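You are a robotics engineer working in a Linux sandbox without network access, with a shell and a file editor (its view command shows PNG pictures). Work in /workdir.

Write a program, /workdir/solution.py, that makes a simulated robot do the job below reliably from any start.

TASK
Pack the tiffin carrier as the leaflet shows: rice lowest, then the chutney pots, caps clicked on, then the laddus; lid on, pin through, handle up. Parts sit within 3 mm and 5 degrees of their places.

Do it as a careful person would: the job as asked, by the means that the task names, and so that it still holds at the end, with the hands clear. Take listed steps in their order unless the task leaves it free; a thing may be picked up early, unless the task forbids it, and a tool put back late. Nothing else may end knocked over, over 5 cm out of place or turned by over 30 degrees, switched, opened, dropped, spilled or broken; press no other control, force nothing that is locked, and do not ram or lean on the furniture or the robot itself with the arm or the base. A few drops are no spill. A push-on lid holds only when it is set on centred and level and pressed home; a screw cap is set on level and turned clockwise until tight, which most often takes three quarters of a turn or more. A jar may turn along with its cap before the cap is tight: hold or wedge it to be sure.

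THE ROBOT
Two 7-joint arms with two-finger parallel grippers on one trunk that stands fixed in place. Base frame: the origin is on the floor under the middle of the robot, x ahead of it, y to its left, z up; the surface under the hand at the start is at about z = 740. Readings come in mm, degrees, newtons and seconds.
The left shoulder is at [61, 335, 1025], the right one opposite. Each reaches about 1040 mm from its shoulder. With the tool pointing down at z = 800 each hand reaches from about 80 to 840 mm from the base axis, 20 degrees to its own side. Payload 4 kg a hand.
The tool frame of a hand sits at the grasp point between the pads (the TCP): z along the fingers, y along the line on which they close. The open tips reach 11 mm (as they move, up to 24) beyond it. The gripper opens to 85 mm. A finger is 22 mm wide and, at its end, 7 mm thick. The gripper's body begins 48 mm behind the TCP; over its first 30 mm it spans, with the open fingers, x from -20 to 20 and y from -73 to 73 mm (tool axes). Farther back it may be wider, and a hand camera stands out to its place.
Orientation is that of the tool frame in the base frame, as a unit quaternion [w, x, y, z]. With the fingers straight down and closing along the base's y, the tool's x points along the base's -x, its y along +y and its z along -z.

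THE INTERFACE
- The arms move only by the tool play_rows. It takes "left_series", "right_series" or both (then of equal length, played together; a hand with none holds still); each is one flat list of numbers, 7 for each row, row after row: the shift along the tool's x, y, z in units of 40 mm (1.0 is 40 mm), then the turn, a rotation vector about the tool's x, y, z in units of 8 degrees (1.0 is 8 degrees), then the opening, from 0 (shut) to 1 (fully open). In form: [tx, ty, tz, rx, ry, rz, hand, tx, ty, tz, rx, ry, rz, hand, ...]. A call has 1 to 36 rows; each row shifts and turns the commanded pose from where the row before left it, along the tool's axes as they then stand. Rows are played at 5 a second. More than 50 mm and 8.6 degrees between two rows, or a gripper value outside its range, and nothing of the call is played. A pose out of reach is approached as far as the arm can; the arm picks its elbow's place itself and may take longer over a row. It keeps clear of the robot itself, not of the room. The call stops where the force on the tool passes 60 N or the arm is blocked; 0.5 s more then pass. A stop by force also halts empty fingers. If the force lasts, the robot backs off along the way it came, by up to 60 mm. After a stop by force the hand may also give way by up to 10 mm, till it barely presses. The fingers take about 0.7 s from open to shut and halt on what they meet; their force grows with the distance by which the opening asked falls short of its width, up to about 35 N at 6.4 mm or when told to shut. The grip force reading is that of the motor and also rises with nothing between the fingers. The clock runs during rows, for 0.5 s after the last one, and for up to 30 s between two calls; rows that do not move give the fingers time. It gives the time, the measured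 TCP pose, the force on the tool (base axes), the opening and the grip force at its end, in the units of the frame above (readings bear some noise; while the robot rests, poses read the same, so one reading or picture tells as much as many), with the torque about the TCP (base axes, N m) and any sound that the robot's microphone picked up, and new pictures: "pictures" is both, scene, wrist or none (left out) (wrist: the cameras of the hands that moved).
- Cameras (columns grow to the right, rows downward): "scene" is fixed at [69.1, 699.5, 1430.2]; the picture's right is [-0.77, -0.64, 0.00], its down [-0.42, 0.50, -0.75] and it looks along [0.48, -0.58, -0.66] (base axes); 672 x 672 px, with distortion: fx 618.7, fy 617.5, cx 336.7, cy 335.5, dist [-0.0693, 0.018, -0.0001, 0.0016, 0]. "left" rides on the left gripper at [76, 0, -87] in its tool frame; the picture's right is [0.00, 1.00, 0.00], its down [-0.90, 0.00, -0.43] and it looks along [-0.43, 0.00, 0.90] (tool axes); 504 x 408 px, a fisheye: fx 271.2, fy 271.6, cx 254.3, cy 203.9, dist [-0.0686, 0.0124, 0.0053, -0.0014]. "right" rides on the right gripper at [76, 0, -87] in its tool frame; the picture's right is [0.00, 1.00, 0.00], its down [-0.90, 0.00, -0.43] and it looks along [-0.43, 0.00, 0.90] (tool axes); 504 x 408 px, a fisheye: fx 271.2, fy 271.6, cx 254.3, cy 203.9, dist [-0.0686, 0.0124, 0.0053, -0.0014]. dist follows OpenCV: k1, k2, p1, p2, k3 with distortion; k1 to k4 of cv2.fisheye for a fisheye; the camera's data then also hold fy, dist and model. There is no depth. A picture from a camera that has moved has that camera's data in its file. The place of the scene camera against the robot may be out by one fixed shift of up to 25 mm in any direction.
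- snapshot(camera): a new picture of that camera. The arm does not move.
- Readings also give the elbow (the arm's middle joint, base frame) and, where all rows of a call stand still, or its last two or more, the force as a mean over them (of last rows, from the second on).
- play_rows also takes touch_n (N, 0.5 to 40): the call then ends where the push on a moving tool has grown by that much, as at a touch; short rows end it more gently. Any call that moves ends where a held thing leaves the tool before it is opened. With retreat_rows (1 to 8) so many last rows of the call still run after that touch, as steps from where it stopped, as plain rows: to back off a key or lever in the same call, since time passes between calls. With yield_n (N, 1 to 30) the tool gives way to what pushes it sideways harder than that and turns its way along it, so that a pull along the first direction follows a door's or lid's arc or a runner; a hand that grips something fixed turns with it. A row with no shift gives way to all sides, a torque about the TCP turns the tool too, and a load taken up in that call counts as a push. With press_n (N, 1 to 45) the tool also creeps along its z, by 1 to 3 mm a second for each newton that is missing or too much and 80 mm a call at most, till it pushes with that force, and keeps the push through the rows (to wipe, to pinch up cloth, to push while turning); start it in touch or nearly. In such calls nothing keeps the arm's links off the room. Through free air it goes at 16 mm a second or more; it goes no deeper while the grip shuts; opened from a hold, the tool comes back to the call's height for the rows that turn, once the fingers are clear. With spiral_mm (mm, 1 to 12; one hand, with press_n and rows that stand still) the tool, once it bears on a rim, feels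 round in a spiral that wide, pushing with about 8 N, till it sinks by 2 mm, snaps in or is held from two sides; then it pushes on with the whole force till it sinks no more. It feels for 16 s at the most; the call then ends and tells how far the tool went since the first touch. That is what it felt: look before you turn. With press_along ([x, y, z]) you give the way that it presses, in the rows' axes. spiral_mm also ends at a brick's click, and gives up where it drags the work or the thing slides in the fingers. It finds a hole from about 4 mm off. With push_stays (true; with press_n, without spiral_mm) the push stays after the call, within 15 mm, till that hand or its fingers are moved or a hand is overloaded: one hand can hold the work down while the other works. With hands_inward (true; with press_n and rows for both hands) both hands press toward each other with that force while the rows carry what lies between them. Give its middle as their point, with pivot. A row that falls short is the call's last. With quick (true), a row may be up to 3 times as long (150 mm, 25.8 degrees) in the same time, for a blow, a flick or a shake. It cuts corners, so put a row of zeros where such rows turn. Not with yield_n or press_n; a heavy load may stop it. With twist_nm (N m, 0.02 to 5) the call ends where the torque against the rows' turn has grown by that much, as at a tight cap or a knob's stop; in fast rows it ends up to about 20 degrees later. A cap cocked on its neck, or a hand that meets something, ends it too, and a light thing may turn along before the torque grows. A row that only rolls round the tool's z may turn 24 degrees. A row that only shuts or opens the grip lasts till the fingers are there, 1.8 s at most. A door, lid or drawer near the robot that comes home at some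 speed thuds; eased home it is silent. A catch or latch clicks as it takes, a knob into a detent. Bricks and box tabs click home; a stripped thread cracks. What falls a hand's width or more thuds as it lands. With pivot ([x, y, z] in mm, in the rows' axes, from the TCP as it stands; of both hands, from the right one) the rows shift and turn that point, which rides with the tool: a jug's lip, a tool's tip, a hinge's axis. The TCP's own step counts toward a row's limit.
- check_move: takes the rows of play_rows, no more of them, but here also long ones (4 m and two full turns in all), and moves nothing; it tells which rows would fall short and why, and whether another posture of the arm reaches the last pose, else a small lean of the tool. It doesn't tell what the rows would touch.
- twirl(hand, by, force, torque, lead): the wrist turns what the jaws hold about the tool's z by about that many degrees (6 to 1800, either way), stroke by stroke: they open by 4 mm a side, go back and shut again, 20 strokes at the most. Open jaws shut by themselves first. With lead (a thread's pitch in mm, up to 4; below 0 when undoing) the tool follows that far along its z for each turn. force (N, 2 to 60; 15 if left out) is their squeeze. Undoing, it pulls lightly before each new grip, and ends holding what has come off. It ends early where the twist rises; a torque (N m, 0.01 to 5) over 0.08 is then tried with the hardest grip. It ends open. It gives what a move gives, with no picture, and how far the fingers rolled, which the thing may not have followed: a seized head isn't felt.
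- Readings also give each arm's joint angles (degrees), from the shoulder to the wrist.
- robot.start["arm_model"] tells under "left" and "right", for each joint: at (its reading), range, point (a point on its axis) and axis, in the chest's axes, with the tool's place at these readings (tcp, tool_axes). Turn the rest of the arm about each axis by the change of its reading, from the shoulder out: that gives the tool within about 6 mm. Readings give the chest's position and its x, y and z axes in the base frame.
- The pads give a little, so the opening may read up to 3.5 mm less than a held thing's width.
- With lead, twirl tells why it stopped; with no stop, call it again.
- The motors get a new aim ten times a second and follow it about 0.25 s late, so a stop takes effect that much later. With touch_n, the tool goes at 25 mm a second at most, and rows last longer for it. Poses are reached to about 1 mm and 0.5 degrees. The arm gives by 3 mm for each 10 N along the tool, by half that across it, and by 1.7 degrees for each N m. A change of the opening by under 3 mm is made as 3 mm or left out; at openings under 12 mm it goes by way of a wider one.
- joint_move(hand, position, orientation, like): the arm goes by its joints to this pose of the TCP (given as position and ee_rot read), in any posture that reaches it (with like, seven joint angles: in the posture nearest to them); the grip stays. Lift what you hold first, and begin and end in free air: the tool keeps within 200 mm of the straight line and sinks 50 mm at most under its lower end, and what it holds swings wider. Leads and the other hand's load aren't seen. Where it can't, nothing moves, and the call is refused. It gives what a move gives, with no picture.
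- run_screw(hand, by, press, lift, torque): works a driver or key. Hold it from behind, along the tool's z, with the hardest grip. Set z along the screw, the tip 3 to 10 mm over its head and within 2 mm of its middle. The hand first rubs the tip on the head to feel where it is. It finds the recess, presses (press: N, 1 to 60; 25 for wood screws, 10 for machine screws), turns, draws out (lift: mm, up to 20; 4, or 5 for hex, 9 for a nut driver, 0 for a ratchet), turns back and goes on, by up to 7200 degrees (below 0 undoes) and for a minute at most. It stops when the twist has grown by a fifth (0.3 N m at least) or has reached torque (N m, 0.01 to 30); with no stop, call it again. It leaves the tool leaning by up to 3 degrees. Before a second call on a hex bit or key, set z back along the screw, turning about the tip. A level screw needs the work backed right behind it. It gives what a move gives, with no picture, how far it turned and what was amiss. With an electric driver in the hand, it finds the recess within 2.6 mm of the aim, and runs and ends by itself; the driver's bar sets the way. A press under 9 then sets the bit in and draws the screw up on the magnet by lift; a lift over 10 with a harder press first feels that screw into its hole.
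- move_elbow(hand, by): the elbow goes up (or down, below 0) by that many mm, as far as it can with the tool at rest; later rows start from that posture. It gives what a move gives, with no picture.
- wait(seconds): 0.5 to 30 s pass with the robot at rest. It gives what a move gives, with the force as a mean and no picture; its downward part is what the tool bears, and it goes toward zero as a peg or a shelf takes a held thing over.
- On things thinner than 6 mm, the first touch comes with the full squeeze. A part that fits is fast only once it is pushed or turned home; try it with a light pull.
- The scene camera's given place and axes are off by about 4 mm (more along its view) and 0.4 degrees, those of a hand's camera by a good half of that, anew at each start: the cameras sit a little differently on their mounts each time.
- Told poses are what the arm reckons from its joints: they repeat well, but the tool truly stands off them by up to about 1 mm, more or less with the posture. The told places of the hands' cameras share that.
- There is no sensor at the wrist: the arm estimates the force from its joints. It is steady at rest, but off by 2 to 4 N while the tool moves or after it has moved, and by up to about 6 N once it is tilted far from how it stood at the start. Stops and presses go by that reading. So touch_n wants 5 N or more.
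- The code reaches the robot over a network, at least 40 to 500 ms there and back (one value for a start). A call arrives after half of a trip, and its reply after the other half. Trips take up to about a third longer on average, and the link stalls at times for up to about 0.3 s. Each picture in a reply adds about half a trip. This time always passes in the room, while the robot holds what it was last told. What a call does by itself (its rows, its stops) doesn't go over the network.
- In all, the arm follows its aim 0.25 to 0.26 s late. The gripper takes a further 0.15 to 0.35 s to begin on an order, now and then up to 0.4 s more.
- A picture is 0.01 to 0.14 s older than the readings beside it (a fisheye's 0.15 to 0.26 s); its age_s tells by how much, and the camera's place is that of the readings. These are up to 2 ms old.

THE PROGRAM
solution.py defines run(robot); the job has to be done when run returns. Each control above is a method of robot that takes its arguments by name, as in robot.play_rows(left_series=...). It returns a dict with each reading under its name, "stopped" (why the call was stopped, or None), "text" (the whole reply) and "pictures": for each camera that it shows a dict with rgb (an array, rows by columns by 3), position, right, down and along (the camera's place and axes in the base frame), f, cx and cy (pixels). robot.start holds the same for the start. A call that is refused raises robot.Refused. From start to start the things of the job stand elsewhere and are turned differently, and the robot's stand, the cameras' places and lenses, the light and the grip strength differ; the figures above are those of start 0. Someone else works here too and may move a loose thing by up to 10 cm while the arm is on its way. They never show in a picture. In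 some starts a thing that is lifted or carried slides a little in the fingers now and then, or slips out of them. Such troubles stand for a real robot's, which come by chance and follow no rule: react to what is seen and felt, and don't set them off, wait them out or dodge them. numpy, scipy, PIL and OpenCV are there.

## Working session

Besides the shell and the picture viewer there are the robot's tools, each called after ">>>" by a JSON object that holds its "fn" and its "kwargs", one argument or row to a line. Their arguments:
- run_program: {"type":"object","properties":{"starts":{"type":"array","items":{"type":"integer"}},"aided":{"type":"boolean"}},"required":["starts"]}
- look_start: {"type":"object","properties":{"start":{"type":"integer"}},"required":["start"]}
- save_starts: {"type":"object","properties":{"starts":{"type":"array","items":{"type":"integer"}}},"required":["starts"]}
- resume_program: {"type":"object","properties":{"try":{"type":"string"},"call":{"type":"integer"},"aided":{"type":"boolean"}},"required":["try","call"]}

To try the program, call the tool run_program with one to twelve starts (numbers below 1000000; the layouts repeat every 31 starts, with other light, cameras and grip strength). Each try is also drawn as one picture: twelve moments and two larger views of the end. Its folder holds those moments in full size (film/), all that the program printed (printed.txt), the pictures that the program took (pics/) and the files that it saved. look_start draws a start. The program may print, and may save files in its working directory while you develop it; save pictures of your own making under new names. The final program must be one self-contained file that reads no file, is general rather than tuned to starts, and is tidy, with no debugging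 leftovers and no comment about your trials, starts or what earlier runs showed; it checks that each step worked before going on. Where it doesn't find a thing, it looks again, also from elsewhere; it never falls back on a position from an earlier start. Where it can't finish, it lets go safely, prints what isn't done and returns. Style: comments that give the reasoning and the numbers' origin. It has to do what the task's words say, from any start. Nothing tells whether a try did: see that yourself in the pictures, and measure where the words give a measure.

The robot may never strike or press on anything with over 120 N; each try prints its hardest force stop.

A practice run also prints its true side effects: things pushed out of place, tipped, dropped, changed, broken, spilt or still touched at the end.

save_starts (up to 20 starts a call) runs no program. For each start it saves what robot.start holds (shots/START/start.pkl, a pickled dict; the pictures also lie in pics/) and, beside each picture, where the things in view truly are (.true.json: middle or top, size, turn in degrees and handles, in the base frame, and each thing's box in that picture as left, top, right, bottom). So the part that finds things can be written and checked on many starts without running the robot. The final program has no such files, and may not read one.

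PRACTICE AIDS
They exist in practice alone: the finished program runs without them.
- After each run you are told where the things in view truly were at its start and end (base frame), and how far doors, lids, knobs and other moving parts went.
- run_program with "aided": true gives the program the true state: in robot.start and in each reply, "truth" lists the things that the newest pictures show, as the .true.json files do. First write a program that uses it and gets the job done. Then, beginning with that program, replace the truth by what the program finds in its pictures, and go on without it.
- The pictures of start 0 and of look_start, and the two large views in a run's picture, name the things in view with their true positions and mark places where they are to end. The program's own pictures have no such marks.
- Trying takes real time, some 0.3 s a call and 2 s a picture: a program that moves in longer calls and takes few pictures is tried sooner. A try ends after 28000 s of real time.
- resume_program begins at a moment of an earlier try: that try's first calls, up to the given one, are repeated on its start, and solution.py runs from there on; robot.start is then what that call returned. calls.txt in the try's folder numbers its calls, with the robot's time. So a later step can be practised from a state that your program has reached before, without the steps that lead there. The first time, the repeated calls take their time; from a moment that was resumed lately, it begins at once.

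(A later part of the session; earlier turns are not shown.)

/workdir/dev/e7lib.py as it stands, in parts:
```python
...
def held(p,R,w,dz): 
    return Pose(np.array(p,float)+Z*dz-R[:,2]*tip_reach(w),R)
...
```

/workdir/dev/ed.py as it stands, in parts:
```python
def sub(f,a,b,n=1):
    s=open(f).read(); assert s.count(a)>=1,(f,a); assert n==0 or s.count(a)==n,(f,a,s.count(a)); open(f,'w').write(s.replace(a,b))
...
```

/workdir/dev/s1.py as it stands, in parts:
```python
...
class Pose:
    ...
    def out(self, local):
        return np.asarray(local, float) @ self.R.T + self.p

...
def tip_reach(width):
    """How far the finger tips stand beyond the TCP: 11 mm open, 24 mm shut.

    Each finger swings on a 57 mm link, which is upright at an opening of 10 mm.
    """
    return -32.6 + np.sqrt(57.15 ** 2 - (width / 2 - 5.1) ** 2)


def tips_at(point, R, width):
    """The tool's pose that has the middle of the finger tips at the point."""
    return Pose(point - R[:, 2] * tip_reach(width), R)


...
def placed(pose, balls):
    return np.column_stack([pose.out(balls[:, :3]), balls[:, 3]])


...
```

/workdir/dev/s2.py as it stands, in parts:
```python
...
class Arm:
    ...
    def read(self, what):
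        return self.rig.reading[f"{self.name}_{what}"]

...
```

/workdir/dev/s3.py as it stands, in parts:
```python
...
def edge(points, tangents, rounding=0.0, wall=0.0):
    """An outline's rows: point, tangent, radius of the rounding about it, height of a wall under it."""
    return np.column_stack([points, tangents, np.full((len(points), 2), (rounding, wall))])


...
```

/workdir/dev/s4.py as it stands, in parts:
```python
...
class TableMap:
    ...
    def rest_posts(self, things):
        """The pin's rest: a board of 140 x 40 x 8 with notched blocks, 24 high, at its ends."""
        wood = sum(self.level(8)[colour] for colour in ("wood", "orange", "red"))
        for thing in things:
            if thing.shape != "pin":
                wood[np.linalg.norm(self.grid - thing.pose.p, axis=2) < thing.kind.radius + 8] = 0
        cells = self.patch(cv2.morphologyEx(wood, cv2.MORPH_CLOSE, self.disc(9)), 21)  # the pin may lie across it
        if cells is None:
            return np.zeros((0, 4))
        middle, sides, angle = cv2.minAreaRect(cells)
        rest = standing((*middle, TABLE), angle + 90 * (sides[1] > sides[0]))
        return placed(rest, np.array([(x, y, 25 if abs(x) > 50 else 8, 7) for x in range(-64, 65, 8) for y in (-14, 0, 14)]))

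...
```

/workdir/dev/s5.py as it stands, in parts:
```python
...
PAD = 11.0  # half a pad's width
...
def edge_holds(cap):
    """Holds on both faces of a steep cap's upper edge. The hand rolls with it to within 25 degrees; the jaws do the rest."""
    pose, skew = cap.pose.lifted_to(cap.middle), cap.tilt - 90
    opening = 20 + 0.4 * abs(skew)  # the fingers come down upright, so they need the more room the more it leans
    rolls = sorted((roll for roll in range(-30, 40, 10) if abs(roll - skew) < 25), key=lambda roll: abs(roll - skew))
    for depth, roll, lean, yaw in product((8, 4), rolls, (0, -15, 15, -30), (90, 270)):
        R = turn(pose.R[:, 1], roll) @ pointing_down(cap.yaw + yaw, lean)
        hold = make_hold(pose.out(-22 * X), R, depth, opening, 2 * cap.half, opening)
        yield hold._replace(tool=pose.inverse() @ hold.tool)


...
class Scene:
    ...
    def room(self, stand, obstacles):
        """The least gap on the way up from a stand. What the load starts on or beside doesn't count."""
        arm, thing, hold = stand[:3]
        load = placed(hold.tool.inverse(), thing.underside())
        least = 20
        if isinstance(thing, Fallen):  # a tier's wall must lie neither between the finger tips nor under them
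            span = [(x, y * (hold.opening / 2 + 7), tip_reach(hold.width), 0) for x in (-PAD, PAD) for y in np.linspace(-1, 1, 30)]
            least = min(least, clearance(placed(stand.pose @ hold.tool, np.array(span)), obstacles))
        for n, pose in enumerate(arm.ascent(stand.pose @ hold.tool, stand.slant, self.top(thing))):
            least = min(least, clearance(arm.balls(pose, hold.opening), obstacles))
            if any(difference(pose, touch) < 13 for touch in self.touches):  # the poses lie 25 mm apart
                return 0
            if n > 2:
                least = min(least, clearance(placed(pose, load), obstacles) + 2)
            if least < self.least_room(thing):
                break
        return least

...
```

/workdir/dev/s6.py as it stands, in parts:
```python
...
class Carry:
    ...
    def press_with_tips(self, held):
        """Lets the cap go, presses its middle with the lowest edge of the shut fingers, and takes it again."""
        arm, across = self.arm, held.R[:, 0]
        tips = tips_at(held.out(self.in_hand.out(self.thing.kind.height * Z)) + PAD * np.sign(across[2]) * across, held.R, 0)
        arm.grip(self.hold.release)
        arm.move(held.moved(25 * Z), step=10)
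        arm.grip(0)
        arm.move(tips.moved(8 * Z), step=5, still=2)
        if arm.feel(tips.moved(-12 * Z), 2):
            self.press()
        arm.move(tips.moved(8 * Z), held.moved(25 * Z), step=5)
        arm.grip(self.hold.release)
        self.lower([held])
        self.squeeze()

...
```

```bash
cd /workdir/dev; sed -n 430,846p s6.py
```

```text
    def arm_near(self, p):
        return min(self.arms, key=lambda arm: apart(arm.shoulder, p))

    def use(self, arm):
        """Only one arm is over the table at a time; with None, neither is."""
        if self.active not in (None, arm):
            self.active.park()
        self.active = arm
        return arm

    def sweep(self, arm, stations, skew):
        views = []
        for bearing, far, roll, lean in stations:
            pose = arm.station((bearing + skew) * arm.side, far + 2 * skew, arm.cruise + 20, roll * arm.side, lean)
            self.use(arm).travel(arm.drawn_in(pose), opening=FULL_OPENING)
            views.append(arm.look())
        return views

    def survey(self):
        """Finds what is left to pack, each time from other places. Returns what has moved since the last time."""
        wanted = Counter(["frame"] + [STEPS[number].name for number in self.todo])
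        before, skew = self.scene, (0, 9, -9)[self.surveys % 3]
        self.surveys += 1
        self.use(None)
        views = {arm: self.sweep(arm, SURVEY, skew) for arm in self.arms[::-1]}
        table = TableMap(sum(views.values(), []))
        for arm in self.arms:
            outer = [(62, far, 0, -20) for far in (600, 380)
                     if table.on_table[table.cells(arm.station(62 * arm.side, far, 0).p)]]
            views[arm] += self.sweep(arm, outer, skew)
        if not before:  # an arm that sees too little of the table to calibrate on has no work there either
            errors = {arm: calibrate(views[arm]) for arm in self.arms}
            views = {arm: views[arm] for arm in self.arms if errors[arm] is not None}
        table = TableMap(sum(views.values(), []))
        known, stack = [], (0, FOLDED)
        if before:
            doubtful = [t for t in before.loose if isinstance(t, Fallen)] + [self.carry and self.carry.thing]
            known = [t for t in (before.frame, *before.loose) if t not in doubtful and t.stays(table.views)]
            stack = before.frame.stacked, before.frame.raised
        things = find_things(table, wanted, known, *stack)
        frame = next((thing for thing in things if thing.name == "frame"), None)
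        if frame is None:
            raise Trouble("the frame is not to be seen")
        if frame.is_up and abs(wrap(frame.pose.yaw - before.frame.pose.yaw)) > 90:  # it looks the same both ways round
            frame.pose = standing(frame.pose.p, frame.pose.yaw + 180)
        self.arms = [arm for arm in self.arms if arm in views]
        self.scene = scene = Scene(table, things, self.arms, self.setbacks, before.touches if before else [])
        if self.missing():
            scene.mark_odd_spots()
        table.forget_pictures()
        for arm in () if before else self.arms:
            # Views from close over free table tell the camera's shift from its turn.
            spots = islice(scene.free_poses(Thing("tier", standing(Z)), [arm]), 1)
            error = calibrate(views[arm] + [view for spot in spots for view in self.close_views(arm, spot.p)])
            arm.mount_error = errors[arm] if error is None else error
        self.use(None)
        return [thing for thing in scene.loose if before and thing not in known]

    def look_closely(self, names, p, reach=16):
        """Which of the small things lies near a place on the table, and how; None if none does."""
        arm, spots = self.arm_near(p), self.scene.spots_around(p, reach)
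        views = self.close_views(arm, p) or [self.use(arm).travel(arm.viewpoint(p, arm.pose.R)) or arm.look()]
        return next(filter(None, (examine(name, spots, views) for name in names if len(spots))), None)

    def follow(self, thing, reach=16):
        """Puts what a close look shows in the place of a small thing, and returns it. A fallen pot may be any."""
        self.scene.loose.remove(thing)
        names = sorted((name for name in KINDS if name.endswith(thing.shape)), key=lambda name: name != thing.name)
        found = self.look_closely(names, thing.pose.p, reach)
        self.scene.loose += filter(None, [found])
        return found

    def search_frame(self):
        """A small thing that is astray in the top tier, or None. Of several, one that the hand can get at."""
        scene, frame = self.scene, self.scene.frame
        layer, scene.inside = [carry for carry in self.uppermost() if carry.thing.shape in Fallen.SHAPES], []
        if frame.stacked not in (1, 2, 3) or not (layer or self.missing_small()):
            return None
        arm = self.arm_near(frame.pose.p)
        views, strays = [self.overview(arm)], []
        for p in frame.pose.out(polar(55, (90, 210, 330))):
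            arm.travel(arm.viewpoint(p, views[0].tool.R))
            views.append(arm.look())
        # What is over 6 mm off is packed anew, as a nudging finger would meet its neighbour; a cap stays on its pot.
        scene.inside = [carry.thing for carry in layer if any(carry.inspect(frame, view) for view in views)
                        and (carry.thing.shape == "cap" or apart(carry.seen, carry.aim) < 6)]

        def find(name):
            rest = views
            for thing in scene.inside + strays:
                if thing.shape in (name.split()[-1], "cap"):  # what could be taken for it
                    rest = [view.without(thing.hull()) for view in rest]
            strays.extend(filter(None, [examine(name, frame.spots_inside(), rest)]))

        for name in self.missing_small():
            find(name)
        may_be_hidden = bool(strays) and not self.setbacks  # under a stray that has yet to be tried for
        for carry in layer:
            if carry.thing not in scene.inside and carry.thing.shape != "cap" and not may_be_hidden:
                self.book(carry, False)
                find(carry.thing.name)
        if strays:
            scene.inside += strays
            stray = next(filter(scene.any_stand, scene.in_turn(strays)), strays[0])
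            scene.inside.remove(stray)
            return stray

    def find_stray(self):
        """Looks for a small thing that the survey has missed, in the frame and at odd spots. The clearest find counts."""
        best = self.search_frame()
        for p in self.scene.odd if self.missing_small() else ():
            if best is None or best.strength < 0.33:
                found = self.look_closely(self.missing_small(), p)
                best = max(filter(None, (best, found)), key=lambda thing: thing.strength, default=None)
        if best:
            self.scene.loose.append(best)
            self.scene.odd = [p for p in self.scene.odd if self.missing() and apart(p, best.pose.p) > 40]

    def stand_up(self, thing):
        """Brings a fallen thing upright onto the table, looking after each move how it has come to lie."""
        scene, name = self.scene, thing.name
        for _ in range(6):
            if not isinstance(thing, Fallen):
                return
            stand = scene.turning_stand(thing, thing.pose)
            if stand:
                self.take(stand, Carry.turn_upright)
            if stand or self.shift_low(thing) or self.set_aside(thing):
                thing = self.follow(thing, 40)  # a cap falls over by 32 mm
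            elif not thing.on_table:
                scene.give += 4
            elif not self.make_room(thing):
                break
        stand = isinstance(thing, Fallen) and not thing.on_table and scene.dragging_stand(thing)
        if stand:
            self.take(stand, Carry.drag)
        raise Trouble(f"the {name} can't be stood upright as it lies")

    def shift_low(self, thing):
        take = thing.on_table and self.scene.any_stand(thing)
        leave = take and self.scene.low_way(take)
        if leave:
            self.take(take, level=take.pose.out(take.hold.tool.p)[2] + LOW).leave(leave)
        return bool(leave)

    def take_stock(self, moved):
        """After a setback: makes sure how things lie, and stands up on the table what has fallen."""
        scene, last = self.scene, self.carry
        for thing in moved:
            if thing.shape in Fallen.SHAPES:
                self.follow(thing)
        for carry in self.packed.values():
            carry.left_at = None  # the frame may have been moved since
        if scene.frame.raised > FOLDED + 10:  # the pin has to be seen to first
            self.swing_handle(FOLDED)
        if scene.frame.stacked == 4 and self.missing():
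            self.free_pin()
        if last and last.number is not None and last.thing.shape not in Fallen.SHAPES and last.thing.name in self.missing():
            self.book(last)  # it may have dropped into its place
        for carry in self.uppermost():
            if carry.thing.shape not in Fallen.SHAPES:
                self.confirm(carry)
        for _ in range(6):
            self.find_stray()
            fallen = [thing for thing in scene.loose if isinstance(thing, Fallen)]
            if not fallen:
                break
            self.stand_up(fallen[0])
        if self.missing() and self.setbacks < 2:  # later on, it may come to light as others are packed
            raise Trouble("not found: " + ", ".join(self.missing()))
        if self.packed:
            self.true_up(self.overview(self.uppermost()[-1].arm))

    def close_views(self, arm, point):
        """Views of a point of the table from 200 mm off, from as many as three sides."""
        views, obstacles = [], self.scene.obstacles()
        for lean, yaw in product((0, 20, -40, -20), range(0, 360, 20)):
            R = pointing_down(yaw, lean)
            way = arm.ascent(Pose(at_height(point, TABLE) - 110 * R[:, 2], R))
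            if len(views) < 3 and all(apart(way[0].out(arm.mount), view.camera.p) > 110 for view in views) \
                    and arm.ease(way[0]) > 1 and all(clearance(arm.balls(p, FULL_OPENING), obstacles) > 15 for p in way):
                self.use(arm).travel(*way[::-1], opening=FULL_OPENING)
                views.append(arm.look())
        return views

    def overview(self, arm, attempt=0):
        """A picture from above the frame, with an upright on either side and the fingers out of the way."""
        frame = self.scene.frame
        poses = [arm.viewpoint(frame.pose.p, pointing_down(frame.pose.yaw + yaw, lean))
                 for lean in (-20, -10, 0, 10) for yaw in (270, 90, 240, 300, 60, 120)]
        misses = [apart(pose.out(arm.mount), frame.pose.p) + 999 * (arm.ease(pose) < -1) for pose in poses]
        self.use(arm).travel(poses[np.argsort(np.maximum(misses, 30), kind="stable")[attempt]], opening=FULL_OPENING)
        view = arm.look()
        if not self.todo or frame.raised > FOLDED:
            frame.find_handle(view)
        if not frame.refit([view], 6):
            raise Trouble("the frame is no longer where it was")
        return view

    def take(self, stand, action=Carry.close, goal=None, level=None):
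        self.use(stand.arm)
        self.carry = Carry(self.scene, stand, goal, level)
        self.carry.reach(action)
        return self.carry

    def set_aside(self, thing, kept=(), then=None):
        way = self.scene.way_aside(thing, kept, then)
        if way:
            take, leave = way
            self.take(take, goal=leave.pose @ leave.hold.tool).leave(leave)
        return bool(way)

    def make_room(self, thing):
        """Sets the nearest neighbour aside that stands within a hand's width of the thing."""
        around = np.array([(*thing.pose.p, thing.kind.radius + 90)])
        gaps = {t: clearance(around, [t.posts()]) for t in self.scene.loose if t is not thing}
        return any(self.set_aside(t, kept=[around]) for t in sorted(gaps, key=gaps.get) if gaps[t] < 0)

    def side_views(self, pose):
        """Views of what lies along a pose's x axis. The pin's height shows only in views from both sides."""
        arm = self.use(self.arm_near(pose.p))
        R = pointing_down(heading(arm.shoulder - pose.p), -20)
        return [arm.travel(arm.viewpoint(pose.out((80, side, 0)), R)) or arm.look() for side in (-110, 110, 0)]

    def lay_pin_flat(self, pin):
        pin.locate(self.side_views(pin.pose))
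        if not (self.set_aside(pin, then=PIN_STEP) or self.set_aside(pin)):
            raise Trouble("the pin can't be reached")

    def free_pin(self):
        """Lays the pin on the table if it hangs part of the way out of the frame, or lies on the lid."""
        scene, frame = self.scene, self.scene.frame
        pin = Pin("pin", standing(frame.pose.out(UPRIGHT_X * X)))
        found = pin.locate_aloft(self.side_views(frame.pose))
        if found and np.linalg.norm(frame.pose.into(pin.pose.p) - STEPS[PIN_STEP].place) > 8:  # less can be nudged
            way = scene.way_down(pin)
            if not way:
                raise Trouble("the pin can't be reached")
            self.take(way[0], Carry.draw_out).leave(way[1])
            scene.loose.append(pin)

    def prepare(self):
        """Lays the pin flat, and puts the empty frame where the hands can work in it."""
        scene = self.scene
        if not self.packed and (not scene.suits(scene.frame.pose, 1.5) or scene.shuts_in(scene.frame.pose, scene.loose)):
            scene.goal = scene.frame_goal()
        for pin in [t for t in scene.loose if t.shape == "pin" and not t.is_flat]:
            self.lay_pin_flat(pin)
        while scene.goal:
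            for thing in scene.in_the_way(scene.goal.p):
                if not self.set_aside(thing):
                    raise Trouble(f"the {thing.name} is in the way")
            take, leave = scene.frame_way(scene.goal)
            self.take(take).leave(leave)
            self.overview(take.arm)
            if abs(wrap(leave.pose.yaw - scene.goal.yaw)) < 1:
                scene.goal = None

    def plan(self, number):
        """A stand and a fitting for a step. A thing out of reach or hemmed in is first put elsewhere."""
        scene, name = self.scene, STEPS[number].name
        for _ in range(4):
            things = [t for t in scene.loose if t.name == name and not isinstance(t, Fallen)]
            if not things:
                raise Trouble(f"no upright {name} is to be seen")
            things.sort(key=lambda t: apart(t.pose.p, scene.frame.pose.p), reverse=True)
            way = scene.direct_way(number, [(t, t.pose) for t in things])
            if way:
                return way
            if not (any(self.set_aside(t, then=number) for t in things) or self.make_room(things[0])):
                break
        raise Trouble(f"the {name} can't be brought to its place")

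    def step(self, number):
        stand, fitting = self.plan(number)
        scene, thing = self.scene, stand.thing
        if thing.shape == "pin":
            self.overview(stand.arm)
        carry = self.take(stand, goal=scene.frame.pose @ fitting.place @ stand.hold.tool)
        carry.number, carry.grasp = number, Pose(0 * Z, fitting.place.R) @ stand.hold.tool
        # The aim lies halfway between the leaflet's place in the frame and that in the tier below.
        carry.aim = fitting.place.p + self.offset / 2 * (thing.shape != "pin")
        if thing.shape == "pin":
            carry.thread(fitting)
        else:
            carry.pack(fitting, self.packed[number - len(POT_SLOTS)] if thing.shape == "cap" else None)
        scene.loose.remove(thing)
        self.book(carry)
        view = self.confirm(carry)
        scene.fresh, scene.touches, scene.setbacks, self.setbacks = False, [], 0, 0
        self.true_up(view)

    def confirm(self, carry):
        """A view from above that shows a packed thing at its place. For a cap, its click is proof enough."""
        for attempt in range(3):
            view = self.overview(carry.arm, attempt)
            if carry.inspect(self.scene.frame, view) or attempt == 2 and carry.thing.shape == "cap":
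                return view
        self.book(carry, False)
        raise Trouble(f"the {carry.thing.name} is not at its place")

    def follow_stack(self, view):
        """Keeps the small things' aims up with their tier. Returns the carries of what may be nudged.

        Pressing on the caps drags their tier by up to 3.2 mm. It goes first then, if that outweighs the
        1.5 mm by which a nudge may miss with a loaded tier.
        """
        top = self.packed[max(number for number, carry in self.packed.items() if carry.thing.is_big)]
        if top.inspect(self.scene.frame, view):
            self.offset = flat(top.seen)
        layer = self.uppermost()
        for carry in layer:
            if carry.thing.shape in Fallen.SHAPES:
                carry.aim = STEPS[carry.number].place + self.offset / 2
        return [top] if all(c.thing.shape == "cap" for c in layer) and np.linalg.norm(self.offset) > 2.3 else layer

    def true_up(self, view):
        """Nudges the uppermost things to their places; a hand that packs one may also have brushed the next."""
        frame = self.scene.frame

        def excess(carry):
            # A pot shifts again under its cap. Of the 3 mm allowed, over half is left for the picture's error.
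            return apart(carry.seen, carry.aim) - {"pot": 2.5, "tier": 1, "lid": 1}.get(carry.thing.shape, 1.2)

        for nudges_left in range(5, -1, -1):
            worst = max((c for c in self.follow_stack(view) if c.inspect(frame, view)), key=excess, default=None)
            if not (worst and excess(worst) > 0 and nudges_left):
                return
            self.use(worst.arm)
            worst.nudge(frame)
            view = self.overview(worst.arm)

    def swing_handle(self, goal):
        """Swings the handle by its grip, until a picture shows it at an angle."""
        frame = self.scene.frame
        arm, R = next(handle_ways(self.arms, frame.pose), (None, None))
        if arm is None:
            raise Trouble("the handle can't be reached")
        for each in self.arms:
            each.cruise = TABLE + HINGE_Z + HANDLE_REACH + 45
        for _ in range(4):
            self.overview(arm)
            if abs(goal - frame.raised) < 3:
                return
            start = handle_grasp(frame.pose, R, frame.raised)
            arc = np.linspace(frame.raised, goal, round(abs(goal - frame.raised) / 2.5) + 1)
            arm.travel(*arm.ascent(start)[:2:-1], opening=30)
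            try:
                if not arm.feel(start, 5):
                    # A light pinch lets the grip roll. Near the top even that lifts the carrier, so the pads only push.
                    for steep, part in groupby(arc, lambda raised: raised > 50):
                        arm.grip(15 if steep else 11.5)
                        arm.play([handle_grasp(frame.pose, R, raised) for raised in part], still=2)
            except Slip as slip:
                print(slip)
            finally:
                arm.grip(30)
                arm.move(arm.pose.moved(-20 * arm.pose.R[:, 2]), step=10)
        raise Trouble("the handle does not stay where it is put")

    def finish(self):
        """Raises the handle. Nothing holds the pin in its holes, so that is looked at last."""
        self.swing_handle(RAISED)
        pin = self.packed[PIN_STEP]
        self.confirm(pin)
        if apart(pin.seen, pin.aim) > 4:  # 1 mm more than is allowed, as the frame is now found by its lid
            raise Trouble("the pin has shifted")
        self.finished = True

    def put_down(self):
        """Frees the hand, on free table if there is any."""
        carry, scene = self.carry, self.scene
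        if carry is None or carry.in_hand is None:
            return
        carry.level, kept = None, [np.array([(*scene.frame.pose.p, 250)])]  # the frame may have been moved by 100 mm
        for _ in range(4):
            if not carry.grips():
                break
            stand = carry.thing is not scene.frame and scene.free_stand(carry.arm, carry.thing, carry.hold, kept)
            try:
                return carry.leave(stand or carry.source)
            except Trouble as trouble:
                print(trouble)
                kept.append(np.array([(*(stand or carry.source).pose.p, 80)]))
                if isinstance(trouble, OutOfReach):  # the elbow has swung aside, and a joint is at its end
                    carry.arm.park()
        else:
            carry.arm.feel(carry.arm.pose.lifted_to(TABLE), 5)
        carry.release()

    def run(self):
        for arm in self.arms:
            arm.park()
        while not self.finished and self.setbacks < 10 and self.surveys < 50:
            try:
                self.put_down()
                self.take_stock(self.survey())
                self.prepare()
                while self.todo:
                    self.step(self.todo[0])
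                self.finish()
            except Trouble as trouble:
                print(trouble)
                self.setbacks += not isinstance(trouble, Slip)  # slips come by chance, and are no fault of the way
        self.put_down()
        self.use(None)


def run(robot):
    job = Job(robot)
    try:
        job.run()
    except Trouble as trouble:
        print(trouble)
    if not job.finished:
        print("Not done:", ", ".join([STEPS[number].name for number in job.todo] + ["handle"]))
```

```bash
cd /workdir/dev; mkdir -p bak66; cp s?.py bak66/; cat > p48.py <<'EOF'
from ed import *
sub('s4.py', '''        return placed(rest, np.array([(x, y, 25 if abs(x) > 50 else 8, 7) for x in range(-64, 65, 8) for y in (-14, 0, 14)]))''',
'''        posts = [(x, y, 25 if abs(x) > 50 else 8, 7) for x in range(-64, 65, 8) for y in (-14, 0, 14)]
        return placed(rest, np.array(posts))''')
sub('s5.py', '''"""Holds on both faces of a steep cap's upper edge. The hand rolls with it to within 25 degrees; the jaws do the rest."""''',
'''"""Holds on both faces of a steep cap's upper edge. The hand follows its lean to 25 degrees; the jaws do the rest."""''')
sub('s5.py', '''            span = [(x, y * (hold.opening / 2 + 7), tip_reach(hold.width), 0) for x in (-PAD, PAD) for y in np.linspace(-1, 1, 30)]
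''', '''            across = np.linspace(-1, 1, 30) * (hold.opening / 2 + 7)
            span = [(x, y, tip_reach(hold.width), 0) for x in (-PAD, PAD) for y in across]
''')
sub('s6.py', '''        tips = tips_at(held.out(self.in_hand.out(self.thing.kind.height * Z)) + PAD * np.sign(across[2]) * across, held.R, 0)
''', '''        middle = held.out(self.in_hand.out(self.thing.kind.height * Z))
        tips = tips_at(middle + PAD * np.sign(across[2]) * across, held.R, 0)
''')
EOF
python3 p48.py; awk 'length>124 {print FILENAME": "FNR": "$0}' s?.py; bash mk2.sh s1.py s2.py s3.py s4.py s5.py s6.py && python3 lint.py; cp ../solution.py final_p48.py; cat e31.py; bash mk2.sh s1.py s2.py s3.py s4.py s5.py s6.py dbg.py e31.py; python3 -c "import ast;ast.parse(open('/workdir/solution.py').read())"
```

```text
undefined set()
unused {'_'}
self attrs set()
lines 2525 long []


# caps (and one pot) are let fall into the carrier from the crossing height
_S=dict(n=0,rng=None)
_pk=Carry.pack
def _pack(self,fitting,pot=None):
    if _S['rng'] is None: _S['rng']=np.random.default_rng(int(abs(self.arm.rig.robot.start['right_position'][0])*10))
    rng=_S['rng']
    if self.thing.shape!='cap' or time.time()-_T0>1500 or _S['n']>=2*(self.number-4)+(self.number==7)*9: return _pk(self,fitting,pot)
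    _S['n']+=1
    place=fitting.place; self.sight_frame(place.R@self.in_hand.R.T)
    goal=self.scene.frame.pose@Pose(polar(rng.uniform(25,48),rng.choice([30,150,270])+rng.uniform(-35,35),place.p[2]),place.R)@self.in_hand.inverse()
    self.arm.move(self.arm.drawn_in(goal.lifted_to(CRUISE)),step=30,still=2)
    self.arm.grip(self.hold.release); _w('DROP',self.thing.name)
    raise Slip('dropped')
Carry.pack=_pack
_step=Job.step
def _st(self,n):
    if n>=8: self.finished=True; raise Trouble('enough')
    _step(self,n)
Job.step=_st
_sv=Job.survey
def _s(self):
    if time.time()-_T0>2200: self.finished=True; raise Trouble('time')
    return _sv(self)
Job.survey=_s
_wrap(Carry,'drag')
```

>>> {"fn": "run_program", "kwargs": {
  "starts": [25,28,19,14,5,8],
  "aided": true
}}

```text
start 25: the program ran to its end; ended at 2037 s after 742 calls; force stops 0; side effects: none; picture: runs/069_start25/film.png
truly, at the start (base frame, mm): tiffin frame middle [493.0, -507.0, 843.0], turned 26.0 degrees; rice tier middle [539.0, -266.0, 767.0], turned -133.0 degrees; tiffin tier middle [664.0, -398.0, 767.0], turned -148.0 degrees; tiffin tier middle [837.0, -277.0, 767.0], turned -126.0 degrees; chutney pot middle [612.0, -609.0, 755.0], turned -1.0 degrees; chutney pot middle [148.0, -733.0, 755.0], turned 80.0 degrees; chutney pot middle [341.0, -428.0, 755.0], turned -167.0 degrees; laddu middle [295.0, -651.0, 759.0], turned 150.0 degrees; laddu middle [203.0, -678.0, 759.0], turned -140.0 degrees; laddu middle [561.0, -769.0, 759.0], turned -28.0 degrees; laddu middle [219.0, -793.0, 759.0], turned -172.0 degrees; tiffin lid middle [683.0, -145.0, 755.0], turned -142.0 degrees; locking pin middle [366.0, -698.0, 762.0], turned -128.0 degrees; blue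 pot cap middle [430.0, -365.0, 745.0], turned -77.0 degrees; blue pot cap middle [95.0, -666.0, 745.0], turned 169.0 degrees; blue pot cap middle [232.0, -553.0, 745.0], turned 119.0 degrees
truly, at the end (base frame, mm): tiffin frame middle [498.0, -504.0, 843.0], turned 96.0 degrees; rice tier middle [499.0, -504.0, 771.0], turned -133.0 degrees; tiffin tier middle [664.0, -398.0, 767.0], turned -148.0 degrees; tiffin tier middle [498.0, -505.0, 821.0], turned 77.0 degrees; chutney pot middle [459.0, -510.0, 823.0], turned -37.0 degrees; chutney pot middle [520.0, -536.0, 814.0], turned 112.0 degrees; laddu middle [295.0, -651.0, 759.0], turned 150.0 degrees; laddu middle [203.0, -678.0, 759.0], turned -140.0 degrees; laddu middle [561.0, -769.0, 759.0], turned -28.0 degrees; laddu middle [219.0, -793.0, 759.0], turned -172.0 degrees; tiffin lid middle [683.0, -145.0, 755.0], turned -142.0 degrees; locking pin middle [5.0, -789.0, 746.0], turned -30.0 degrees; blue pot cap middle [513.0, -471.0, 827.0], turned 109.0 degrees; blue pot cap middle [520.0, -536.0, 827.0], turned -74.0 degrees; blue pot cap middle [470.0, -504.0, 826.0], turned -58.0 degrees; tiffin handle middle [415.0, -513.0, 925.0], turned to -100.0 degrees (shut -100.0, open 0.0)
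truly, parts that move: tiffin handle turns from -100 (shut) to 0 (open) degrees: -100 at the start, -100 to -100 on the way, -100 at the end
dropped
dropped
dropped
the cap can't be stood upright as it lies
enough
ric1.0 tie1.0 gre1.3 red2.1 whi2.6 cap2.8 cap2.5 cap0.4 real 2098s

start 28: the program ran to its end; ended at 2218 s after 769 calls; force stops 0; side effects: none; picture: runs/069_start28/film.png
truly, at the start (base frame, mm): tiffin frame middle [549.0, -77.0, 843.0], turned 14.0 degrees; rice tier middle [441.0, 166.0, 767.0], turned 90.0 degrees; tiffin tier middle [641.0, 125.0, 767.0], turned -105.0 degrees; tiffin tier middle [629.0, 315.0, 767.0], turned -86.0 degrees; chutney pot middle [877.0, -174.0, 755.0], turned 79.0 degrees; chutney pot middle [473.0, -380.0, 755.0], turned -3.0 degrees; chutney pot middle [418.0, -171.0, 755.0], turned 101.0 degrees; laddu middle [772.0, -178.0, 759.0], turned -10.0 degrees; laddu middle [722.0, -25.0, 759.0], turned 138.0 degrees; laddu middle [455.0, -277.0, 759.0], turned -56.0 degrees; laddu middle [695.0, -471.0, 759.0], turned 45.0 degrees; tiffin lid middle [451.0, 351.0, 755.0], turned 79.0 degrees; locking pin middle [743.0, -381.0, 746.0], turned 176.0 degrees; blue pot cap middle [606.0, -212.0, 745.0], turned -180.0 degrees; blue pot cap middle [722.0, -97.0, 745.0], turned 174.0 degrees; blue pot cap middle [532.0, -508.0, 745.0], turned 4.0 degrees
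truly, at the end (base frame, mm): tiffin frame middle [555.0, -55.0, 843.0], turned -69.0 degrees; rice tier middle [555.0, -55.0, 771.0], turned 55.0 degrees; tiffin tier middle [555.0, -55.0, 821.0], turned -90.0 degrees; tiffin tier middle [629.0, 315.0, 767.0], turned -86.0 degrees; laddu middle [772.0, -178.0, 759.0], turned -10.0 degrees; laddu middle [722.0, -25.0, 759.0], turned 138.0 degrees; laddu middle [455.0, -277.0, 759.0], turned -56.0 degrees; laddu middle [695.0, -471.0, 759.0], turned 45.0 degrees; tiffin lid middle [451.0, 351.0, 755.0], turned 79.0 degrees; locking pin middle [743.0, -381.0, 746.0], turned 176.0 degrees; blue pot cap middle [548.0, -91.0, 827.0], turned 82.0 degrees; blue pot cap middle [527.0, -32.0, 827.0], turned -141.0 degrees; blue pot cap middle [589.0, -42.0, 827.0], turned -160.0 degrees
the frame is no longer where it was
dropped
dropped
the cap can't be stood upright as it lies
enough
ric0.0 tie0.0 gre1.1 red1.1 whi0.7 cap0.1 cap0.4 cap1.3 real 2139s

start 19: the program ran to its end; ended at 2427 s after 909 calls; force stops 0; side effects: none; picture: runs/069_start19/film.png
truly, at the start (base frame, mm): tiffin frame middle [536.0, 0.0, 843.0], turned 0.0 degrees; rice tier middle [475.0, 174.0, 767.0], turned -80.0 degrees; tiffin tier middle [682.0, 184.0, 767.0], turned -85.0 degrees; tiffin tier middle [649.0, 376.0, 767.0], turned -100.0 degrees; chutney pot middle [436.0, -124.0, 755.0], turned 177.0 degrees; chutney pot middle [612.0, -402.0, 755.0], turned 158.0 degrees; chutney pot middle [438.0, -389.0, 755.0], turned 132.0 degrees; laddu middle [489.0, -477.0, 759.0], turned 91.0 degrees; laddu middle [720.0, -69.0, 759.0], turned -122.0 degrees; laddu middle [600.0, -140.0, 759.0], turned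 160.0 degrees; laddu middle [852.0, -141.0, 759.0], turned -75.0 degrees; tiffin lid middle [463.0, 365.0, 755.0], turned -86.0 degrees; locking pin middle [540.0, -266.0, 746.0], turned 20.0 degrees; blue pot cap middle [678.0, 6.0, 745.0], turned -172.0 degrees; blue pot cap middle [467.0, -247.0, 745.0], turned -76.0 degrees; blue pot cap middle [528.0, -362.0, 745.0], turned -110.0 degrees
truly, at the end (base frame, mm): tiffin frame middle [526.0, -10.0, 843.0], turned -70.0 degrees; tiffin tier middle [526.0, -9.0, 821.0], turned -67.0 degrees; tiffin tier middle [649.0, 376.0, 767.0], turned -100.0 degrees; laddu middle [489.0, -477.0, 759.0], turned 91.0 degrees; laddu middle [720.0, -69.0, 759.0], turned -122.0 degrees; laddu middle [600.0, -140.0, 759.0], turned 160.0 degrees; laddu middle [852.0, -141.0, 759.0], turned -75.0 degrees; tiffin lid middle [463.0, 365.0, 755.0], turned -86.0 degrees; locking pin middle [540.0, -266.0, 746.0], turned 20.0 degrees; blue pot cap middle [519.0, -44.0, 827.0], turned -154.0 degrees; blue pot cap middle [561.0, 2.0, 827.0], turned -23.0 degrees; blue pot cap middle [499.0, 14.0, 827.0], turned -96.0 degrees
the white pot has slid in the fingers
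dropped
the cap can't be stood upright as it lies
the cap can't be stood upright as it lies
the green pot is no longer where it was
enough
ric0.0 tie1.0 gre0.9 red1.1 whi2.1 cap0.9 cap1.1 cap2.1 real 2674s

start 14: the program ran to its end; ended at 2153 s after 716 calls; force stops 0; side effects: none; picture: runs/069_start14/film.png
truly, at the start (base frame, mm): tiffin frame middle [605.0, 113.0, 843.0], turned -95.0 degrees; rice tier middle [537.0, 300.0, 767.0], turned -96.0 degrees; tiffin tier middle [717.0, 287.0, 767.0], turned -87.0 degrees; tiffin tier middle [714.0, 478.0, 767.0], turned -97.0 degrees; chutney pot middle [742.0, 30.0, 755.0], turned 118.0 degrees; chutney pot middle [782.0, -285.0, 755.0], turned -126.0 degrees; chutney pot middle [589.0, -252.0, 755.0], turned 51.0 degrees; laddu middle [536.0, -8.0, 759.0], turned 88.0 degrees; laddu middle [889.0, -102.0, 759.0], turned 13.0 degrees; laddu middle [586.0, -81.0, 759.0], turned -51.0 degrees; laddu middle [701.0, -280.0, 759.0], turned 161.0 degrees; tiffin lid middle [500.0, 562.0, 755.0], turned 50.0 degrees; locking pin middle [507.0, -190.0, 746.0], turned -92.0 degrees; blue pot cap middle [458.0, -68.0, 745.0], turned -60.0 degrees; blue pot cap middle [595.0, -350.0, 745.0], turned 28.0 degrees; blue pot cap middle [458.0, -249.0, 745.0], turned -158.0 degrees
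truly, at the end (base frame, mm): tiffin frame middle [526.0, 111.0, 843.0], turned -75.0 degrees; rice tier middle [526.0, 112.0, 771.0], turned -101.0 degrees; tiffin tier middle [717.0, 287.0, 767.0], turned -87.0 degrees; tiffin tier middle [527.0, 112.0, 821.0], turned -101.0 degrees; chutney pot middle [561.0, 121.0, 814.0], turned -49.0 degrees; chutney pot middle [549.0, 322.0, 755.0], turned 159.0 degrees; chutney pot middle [517.0, 76.0, 814.0], turned -1.0 degrees; laddu middle [889.0, -102.0, 759.0], turned 13.0 degrees; laddu middle [586.0, -81.0, 759.0], turned -51.0 degrees; laddu middle [701.0, -280.0, 759.0], turned 161.0 degrees; tiffin lid middle [500.0, 562.0, 755.0], turned 50.0 degrees; locking pin middle [507.0, -190.0, 746.0], turned -92.0 degrees; blue pot cap middle [458.0, -68.0, 745.0], turned -60.0 degrees; blue pot cap middle [571.0, -361.0, 745.0], turned -92.0 degrees; blue pot cap middle [458.0, -249.0, 745.0], turned -158.0 degrees
dropped
the fingers missed the cap
the fingers missed the red pot
the red pot has left the hand
the red pot can't be stood upright as it lies
the right arm was stopped in row 12 (right hand): the held thing left the tool
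time
ric1.0 tie1.4 gre0.6 red5.1 whi0.5 real 2555s

start 5: the program ran to its end; ended at 1922 s after 737 calls; force stops 0; side effects: none; picture: runs/069_start5/film.png
truly, at the start (base frame, mm): tiffin frame middle [558.0, -32.0, 843.0], turned -97.0 degrees; rice tier middle [479.0, 235.0, 767.0], turned -107.0 degrees; tiffin tier middle [678.0, 148.0, 767.0], turned -93.0 degrees; tiffin tier middle [686.0, 381.0, 767.0], turned -90.0 degrees; chutney pot middle [826.0, 11.0, 755.0], turned -94.0 degrees; chutney pot middle [546.0, -164.0, 755.0], turned 35.0 degrees; chutney pot middle [425.0, -449.0, 755.0], turned -8.0 degrees; laddu middle [429.0, 46.0, 759.0], turned 118.0 degrees; laddu middle [679.0, 22.0, 759.0], turned 175.0 degrees; laddu middle [428.0, -135.0, 759.0], turned 137.0 degrees; laddu middle [628.0, -415.0, 759.0], turned 25.0 degrees; tiffin lid middle [519.0, 471.0, 755.0], turned 2.0 degrees; locking pin middle [730.0, -303.0, 746.0], turned -87.0 degrees; blue pot cap middle [531.0, -491.0, 745.0], turned -115.0 degrees; blue pot cap middle [440.0, -281.0, 745.0], turned -85.0 degrees; blue pot cap middle [537.0, -332.0, 745.0], turned 103.0 degrees
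truly, at the end (base frame, mm): tiffin frame middle [539.0, -25.0, 843.0], turned -77.0 degrees; rice tier middle [539.0, -25.0, 771.0], turned -162.0 degrees; tiffin tier middle [539.0, -24.0, 821.0], turned -69.0 degrees; tiffin tier middle [686.0, 381.0, 767.0], turned -90.0 degrees; chutney pot middle [575.0, -18.0, 814.0], turned -102.0 degrees; chutney pot middle [515.0, 2.0, 814.0], turned 33.0 degrees; chutney pot middle [528.0, -60.0, 814.0], turned -5.0 degrees; laddu middle [429.0, 46.0, 759.0], turned 118.0 degrees; laddu middle [679.0, 22.0, 759.0], turned 175.0 degrees; laddu middle [428.0, -135.0, 759.0], turned 137.0 degrees; laddu middle [628.0, -415.0, 759.0], turned 26.0 degrees; tiffin lid middle [519.0, 471.0, 755.0], turned 2.0 degrees; locking pin middle [730.0, -303.0, 746.0], turned -87.0 degrees; blue pot cap middle [575.0, -18.0, 827.0], turned 130.0 degrees; blue pot cap middle [528.0, -60.0, 827.0], turned -62.0 degrees; blue pot cap middle [515.0, 2.0, 827.0], turned 65.0 degrees
truly, parts that move: tiffin handle turns from -100 (shut) to 0 (open) degrees: -100 at the start, -100 to -100 on the way, -100 at the end
dropped
dropped
dropped
enough
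ric0.0 tie1.0 gre0.9 red1.6 whi1.1 cap1.3 cap0.9 cap0.3 real 1826s

start 8: the program ran to its end; ended at 2354 s after 753 calls; force stops 0; side effects: none; picture: runs/069_start8/film.png
truly, at the start (base frame, mm): tiffin frame middle [585.0, 89.0, 843.0], turned -87.0 degrees; rice tier middle [466.0, 272.0, 767.0], turned -99.0 degrees; tiffin tier middle [642.0, 276.0, 767.0], turned -83.0 degrees; tiffin tier middle [648.0, 473.0, 767.0], turned -87.0 degrees; chutney pot middle [838.0, 30.0, 755.0], turned -115.0 degrees; chutney pot middle [492.0, -232.0, 755.0], turned -6.0 degrees; chutney pot middle [756.0, -94.0, 755.0], turned -162.0 degrees; laddu middle [739.0, 68.0, 759.0], turned 102.0 degrees; laddu middle [599.0, -332.0, 759.0], turned 140.0 degrees; laddu middle [432.0, -42.0, 759.0], turned 80.0 degrees; laddu middle [470.0, -374.0, 759.0], turned 94.0 degrees; tiffin lid middle [468.0, 487.0, 755.0], turned -83.0 degrees; locking pin middle [447.0, -207.0, 746.0], turned 91.0 degrees; blue pot cap middle [553.0, -71.0, 745.0], turned 158.0 degrees; blue pot cap middle [446.0, 69.0, 745.0], turned -104.0 degrees; blue pot cap middle [685.0, -299.0, 745.0], turned -96.0 degrees
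truly, at the end (base frame, mm): tiffin frame middle [568.0, 63.0, 843.0], turned -67.0 degrees; rice tier middle [569.0, 63.0, 771.0], turned -157.0 degrees; tiffin tier middle [642.0, 276.0, 767.0], turned -83.0 degrees; tiffin tier middle [568.0, 63.0, 821.0], turned -90.0 degrees; chutney pot middle [601.0, 77.0, 814.0], turned -81.0 degrees; chutney pot middle [536.0, -194.0, 755.0], turned 123.0 degrees; chutney pot middle [588.0, 404.0, 755.0], turned -120.0 degrees; laddu middle [739.0, 68.0, 759.0], turned 102.0 degrees; laddu middle [599.0, -332.0, 759.0], turned 140.0 degrees; laddu middle [432.0, -42.0, 759.0], turned 80.0 degrees; laddu middle [470.0, -374.0, 759.0], turned 94.0 degrees; tiffin lid middle [468.0, 487.0, 755.0], turned -83.0 degrees; locking pin middle [447.0, -207.0, 746.0], turned 91.0 degrees; blue pot cap middle [504.0, 300.0, 745.0], turned -159.0 degrees; blue pot cap middle [446.0, 69.0, 745.0], turned -104.0 degrees; blue pot cap middle [685.0, -299.0, 745.0], turned -96.0 degrees
the right arm was stopped in row 7 (right hand): the held thing left the tool
dropped
dropped
the cap can't be stood upright as it lies
the white pot can't be stood upright as it lies
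the right arm was stopped in row 8 (right hand): the held thing left the tool
time
ric0.0 tie0.0 gre0.7 red13.6 whi1.6 real 2502s
```

```bash
cd /workdir/dev; ls ../runs/069_start25/ ; tail -60 ../runs/069_start25/dev.txt | cut -c1-220
```

```text
calls.txt
dev.txt
film
film.png
log.txt
pics
printed.txt
solution.py
v006.pkl
v008.pkl
v010.pkl
v012.pkl
v014.pkl
v017.pkl
v021.pkl
v023.pkl
v025.pkl
v027.pkl
v029.pkl
v032.pkl
v035.pkl
v037.pkl
v040.pkl
v042.pkl
v045.pkl
v049.pkl
v051.pkl
v053.pkl
v056.pkl
v060.pkl
v062.pkl
v064.pkl
v067.pkl
v072.pkl
v078.pkl
v080.pkl
v082.pkl
v084.pkl
v087.pkl
v089.pkl
v095.pkl
v097.pkl
v101.pkl
v103.pkl
v105.pkl
v108.pkl
v112.pkl
v119.pkl
v121.pkl
v125.pkl
v127.pkl
v129.pkl
v132.pkl
v135.pkl
v142.pkl
v153.pkl
v155.pkl
v159.pkl
v161.pkl
v163.pkl
v166.pkl
v169.pkl
v176.pkl
v178.pkl
v182.pkl
v184.pkl
v186.pkl
v191.pkl
v194.pkl
v202.pkl
v204.pkl
v208.pkl
v210.pkl
v212.pkl
v218.pkl
v221.pkl
v228.pkl
v230.pkl
v234.pkl
v236.pkl
v238.pkl
v241.pkl
v248.pkl
v250.pkl
v252.pkl
v254.pkl
v256.pkl
v259.pkl
v262.pkl
v264.pkl
v268.pkl
v270.pkl
v272.pkl
v274.pkl
v277.pkl
v280.pkl
v283.pkl
v285.pkl
v288.pkl
v292.pkl
v298.pkl
v300.pkl
v303.pkl
v305.pkl
v307.pkl
v309.pkl
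v311.pkl
v313.pkl
v315.pkl
v319.pkl
v321.pkl
v323.pkl
v326.pkl
v333.pkl
v335.pkl
v338.pkl
v340.pkl
v342.pkl
v345.pkl
v347.pkl
v349.pkl
v353.pkl
v355.pkl
v357.pkl
v359.pkl
v362.pkl
v365.pkl
v368.pkl
v370.pkl
v373.pkl
v377.pkl
v383.pkl
v385.pkl
v387.pkl
v389.pkl
v393.pkl
v396.pkl
v407.pkl
v409.pkl
v412.pkl
v414.pkl
v416.pkl
v418.pkl
v420.pkl
v422.pkl
v433.pkl
v435.pkl
v439.pkl
v441.pkl
v443.pkl
v446.pkl
v449.pkl
v464.pkl
v467.pkl
v471.pkl
v473.pkl
v475.pkl
v479.pkl
v486.pkl
v488.pkl
v490.pkl
v492.pkl
v494.pkl
v497.pkl
v500.pkl
v502.pkl
v506.pkl
v508.pkl
v510.pkl
v512.pkl
v515.pkl
v517.pkl
v520.pkl
v528.pkl
v530.pkl
v532.pkl
v534.pkl
v536.pkl
v539.pkl
v542.pkl
v545.pkl
v549.pkl
v551.pkl
v553.pkl
v555.pkl
v557.pkl
v560.pkl
v563.pkl
v565.pkl
v568.pkl
v572.pkl
v579.pkl
v582.pkl
v584.pkl
v586.pkl
v588.pkl
v590.pkl
v592.pkl
v594.pkl
v597.pkl
v601.pkl
v603.pkl
v606.pkl
v610.pkl
v616.pkl
v618.pkl
v620.pkl
v622.pkl
v624.pkl
v626.pkl
v628.pkl
v630.pkl
v643.pkl
v645.pkl
v649.pkl
v651.pkl
v653.pkl
v656.pkl
v659.pkl
v666.pkl
v669.pkl
v673.pkl
v675.pkl
v677.pkl
v680.pkl
v683.pkl
v698.pkl
v709.pkl
v711.pkl
v715.pkl
v717.pkl
v719.pkl
v723.pkl
v726.pkl
v740.pkl
#680   fit frame h280 s0.42 d[-0.9  0.6  0. ] e[-1.5  0.4  0.5]/0.3d 
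#680   fit red pot h280 s0.56 d[ 1.4 -1.2  0. ] e[ 0.2 -0.2  0. ] 
#683   look load e[-0.9  0.8  0.6] w53.1 slid0.0
#686   set_down [ 0.8 -0.1  1.7] 
#689 TEXT ['heard: snap']
#694   set_down [-1.2  0.3  0.1] 
#698   fit frame h280 s0.35 d[ 0.5 -0.6  0. ] e[-1.  -0.2  0.5]/-0.3d 
#698   overview cam[  1.4   1.7 390.5] yaw90 lean20
#698   fit cap h280 s0.68 d[-1.8  0.4  0. ] e[-0.6  0.2 -0.5] 
#698   inspect 6 seen[0.9 2.3] TRUE cap off[-0.2  2.5] foot0.0 tilt0
#698   fit tier h280 s0.45 d[ 1.  -0.6  0. ] e[-0.3 -0.4 -0.9] 
#698   inspect 1 seen[-1.3 -0.5] TRUE tier off[-1.   0.1] foot0.4 tilt0
#698   fit cap h280 s0.15 d[0. 0. 0.] e[-11.7  -5.5   0.5] tilt79 FAIL
#698   fit cap h280 s0.21 d[0. 0. 0.] e[-11.7  -5.5   0.5] tilt79 FAIL
#698   inspect cap NOT SEEN
#698   fit cap h280 s0.68 d[ 0.4 -0.6  0. ] e[-0.6  0.2 -0.5] 
#698   inspect 6 seen[0.9 2.2] TRUE cap off[-0.2  2.5] foot0.0 tilt0
#698   fit white pot h280 s0.43 d[1. 0. 0.] e[-0.2  0.9  0. ] 
#698   inspect 4 seen[-2.2 -1. ] TRUE white pot off[-2.5 -0.9] foot0.0 tilt0
#698 nudge cap t=1920
#705   set_down [ 0.1 -0.7  0.2] 
#709   fit frame h280 s0.35 d[0.1 0.3 0. ] e[-0.9  0.   0.5]/-0.2d 
#709   overview cam[  2.2   1.7 390. ] yaw90 lean20
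#709   fit tier h280 s0.45 d[-0.4  0.   0. ] e[-0.6 -0.2 -0.9] 
#709   inspect 1 seen[-1.2 -0.2] TRUE tier off[-1.   0.1] foot0.4 tilt0
#709   fit cap h280 s0.17 d[0. 0. 0.] e[-11.7  -5.3   0.5] tilt79 FAIL
#709   fit cap h280 s0.17 d[0. 0. 0.] e[-11.7  -5.3   0.5] tilt79 FAIL
#709   inspect cap NOT SEEN
#709   fit cap h280 s0.55 d[ 3.2 -2.4  0. ] e[-0.7  0.7 -0.5] 
#709   inspect 6 seen[-1.2 -0.3] TRUE cap off[-2.5 -0.3] foot0.0 tilt0
#709   fit white pot h280 s0.45 d[0.6 1.  0. ] e[-0.1  1.2  0. ] 
#709   inspect 4 seen[-2.2 -1.1] TRUE white pot off[-2.5 -0.9] foot0.0 tilt0
#709 take cap  right [ 429.1 -365. ] lean15  t=1950 real=1993
#711   fit cap h280 s0.68 d[-0.2 -0.1  0. ] e[-1.1 -0.1  0.5] 
#715   fit cap h84 s0.70 d[0.8 1.  0. ] e[-0.4  1.   0.5] 
#719   close w53.1 f33.3 off[ 0.1  0.  -0.3]
#719   kept_low rows 23 low z60 end [ 632.2 -264.3 1020. ] 
#720 pack cap t=1983
#723   look load e[-0.3 -1.2 -0.2] w53.1 slid0.0
#723   fit frame h280 s0.32 d[ 0.9 -0.6  0. ] e[-0.  -0.5  0.5]/-0.2d 
#723   fit white pot h280 s0.46 d[-0.4  1.2  0. ] e[-0.1  0.9  0. ] 
#726   look load e[-0.6 -1.3 -0.6] w53.1 slid0.0
#729   set_down [-0.  -0.4  1.5] 
#731 TEXT ['heard: snap']
#736   set_down [-0.5 -0.3 -0.1] 
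#740   fit frame h280 s0.36 d[-0.5  0.   0. ] e[-0.5 -0.5  0.5]/-0.1d 
#740   overview cam[  0.5   1.3 390.1] yaw90 lean20
#740   fit cap h280 s0.57 d[0.6 1.2 0. ] e[ 0.1  0.4 -0.5] 
#740   inspect 7 seen[-0.1 -0.4] TRUE cap off[-0.4 -0.1] foot0.0 tilt0
#740   fit tier h280 s0.45 d[0.2 0.2 0. ] e[-0.1 -0.6 -0.9] 
#740   inspect 1 seen[-1.1 -0.4] TRUE tier off[-1.   0.1] foot0.4 tilt0
#740   fit cap h280 s0.16 d[0. 0. 0.] e[-11.3  -5.9   0.5] tilt79 FAIL
#740   fit cap h280 s0.19 d[0. 0. 0.] e[-11.3  -5.9   0.5] tilt79 FAIL
#740   inspect cap NOT SEEN
#740   fit cap h280 s0.56 d[ 0.8 -0.8  0. ] e[ 0.1 -0.  -0.5] 
#740   inspect 6 seen[-1.4 -0.6] TRUE cap off[-2.5 -0.3] foot0.0 tilt0
#740   fit cap h280 s0.57 d[0.4 0.8 0. ] e[ 0.2  0.5 -0.5] 
#740   inspect 7 seen[-0.  -0.5] TRUE cap off[-0.4 -0.1] foot0.0 tilt0
#740 TROUBLE ['<module>', 'run', 'run', 'run'] h280 at[ 457.4 -508.5] enough
#740 put_down  t=2030
```

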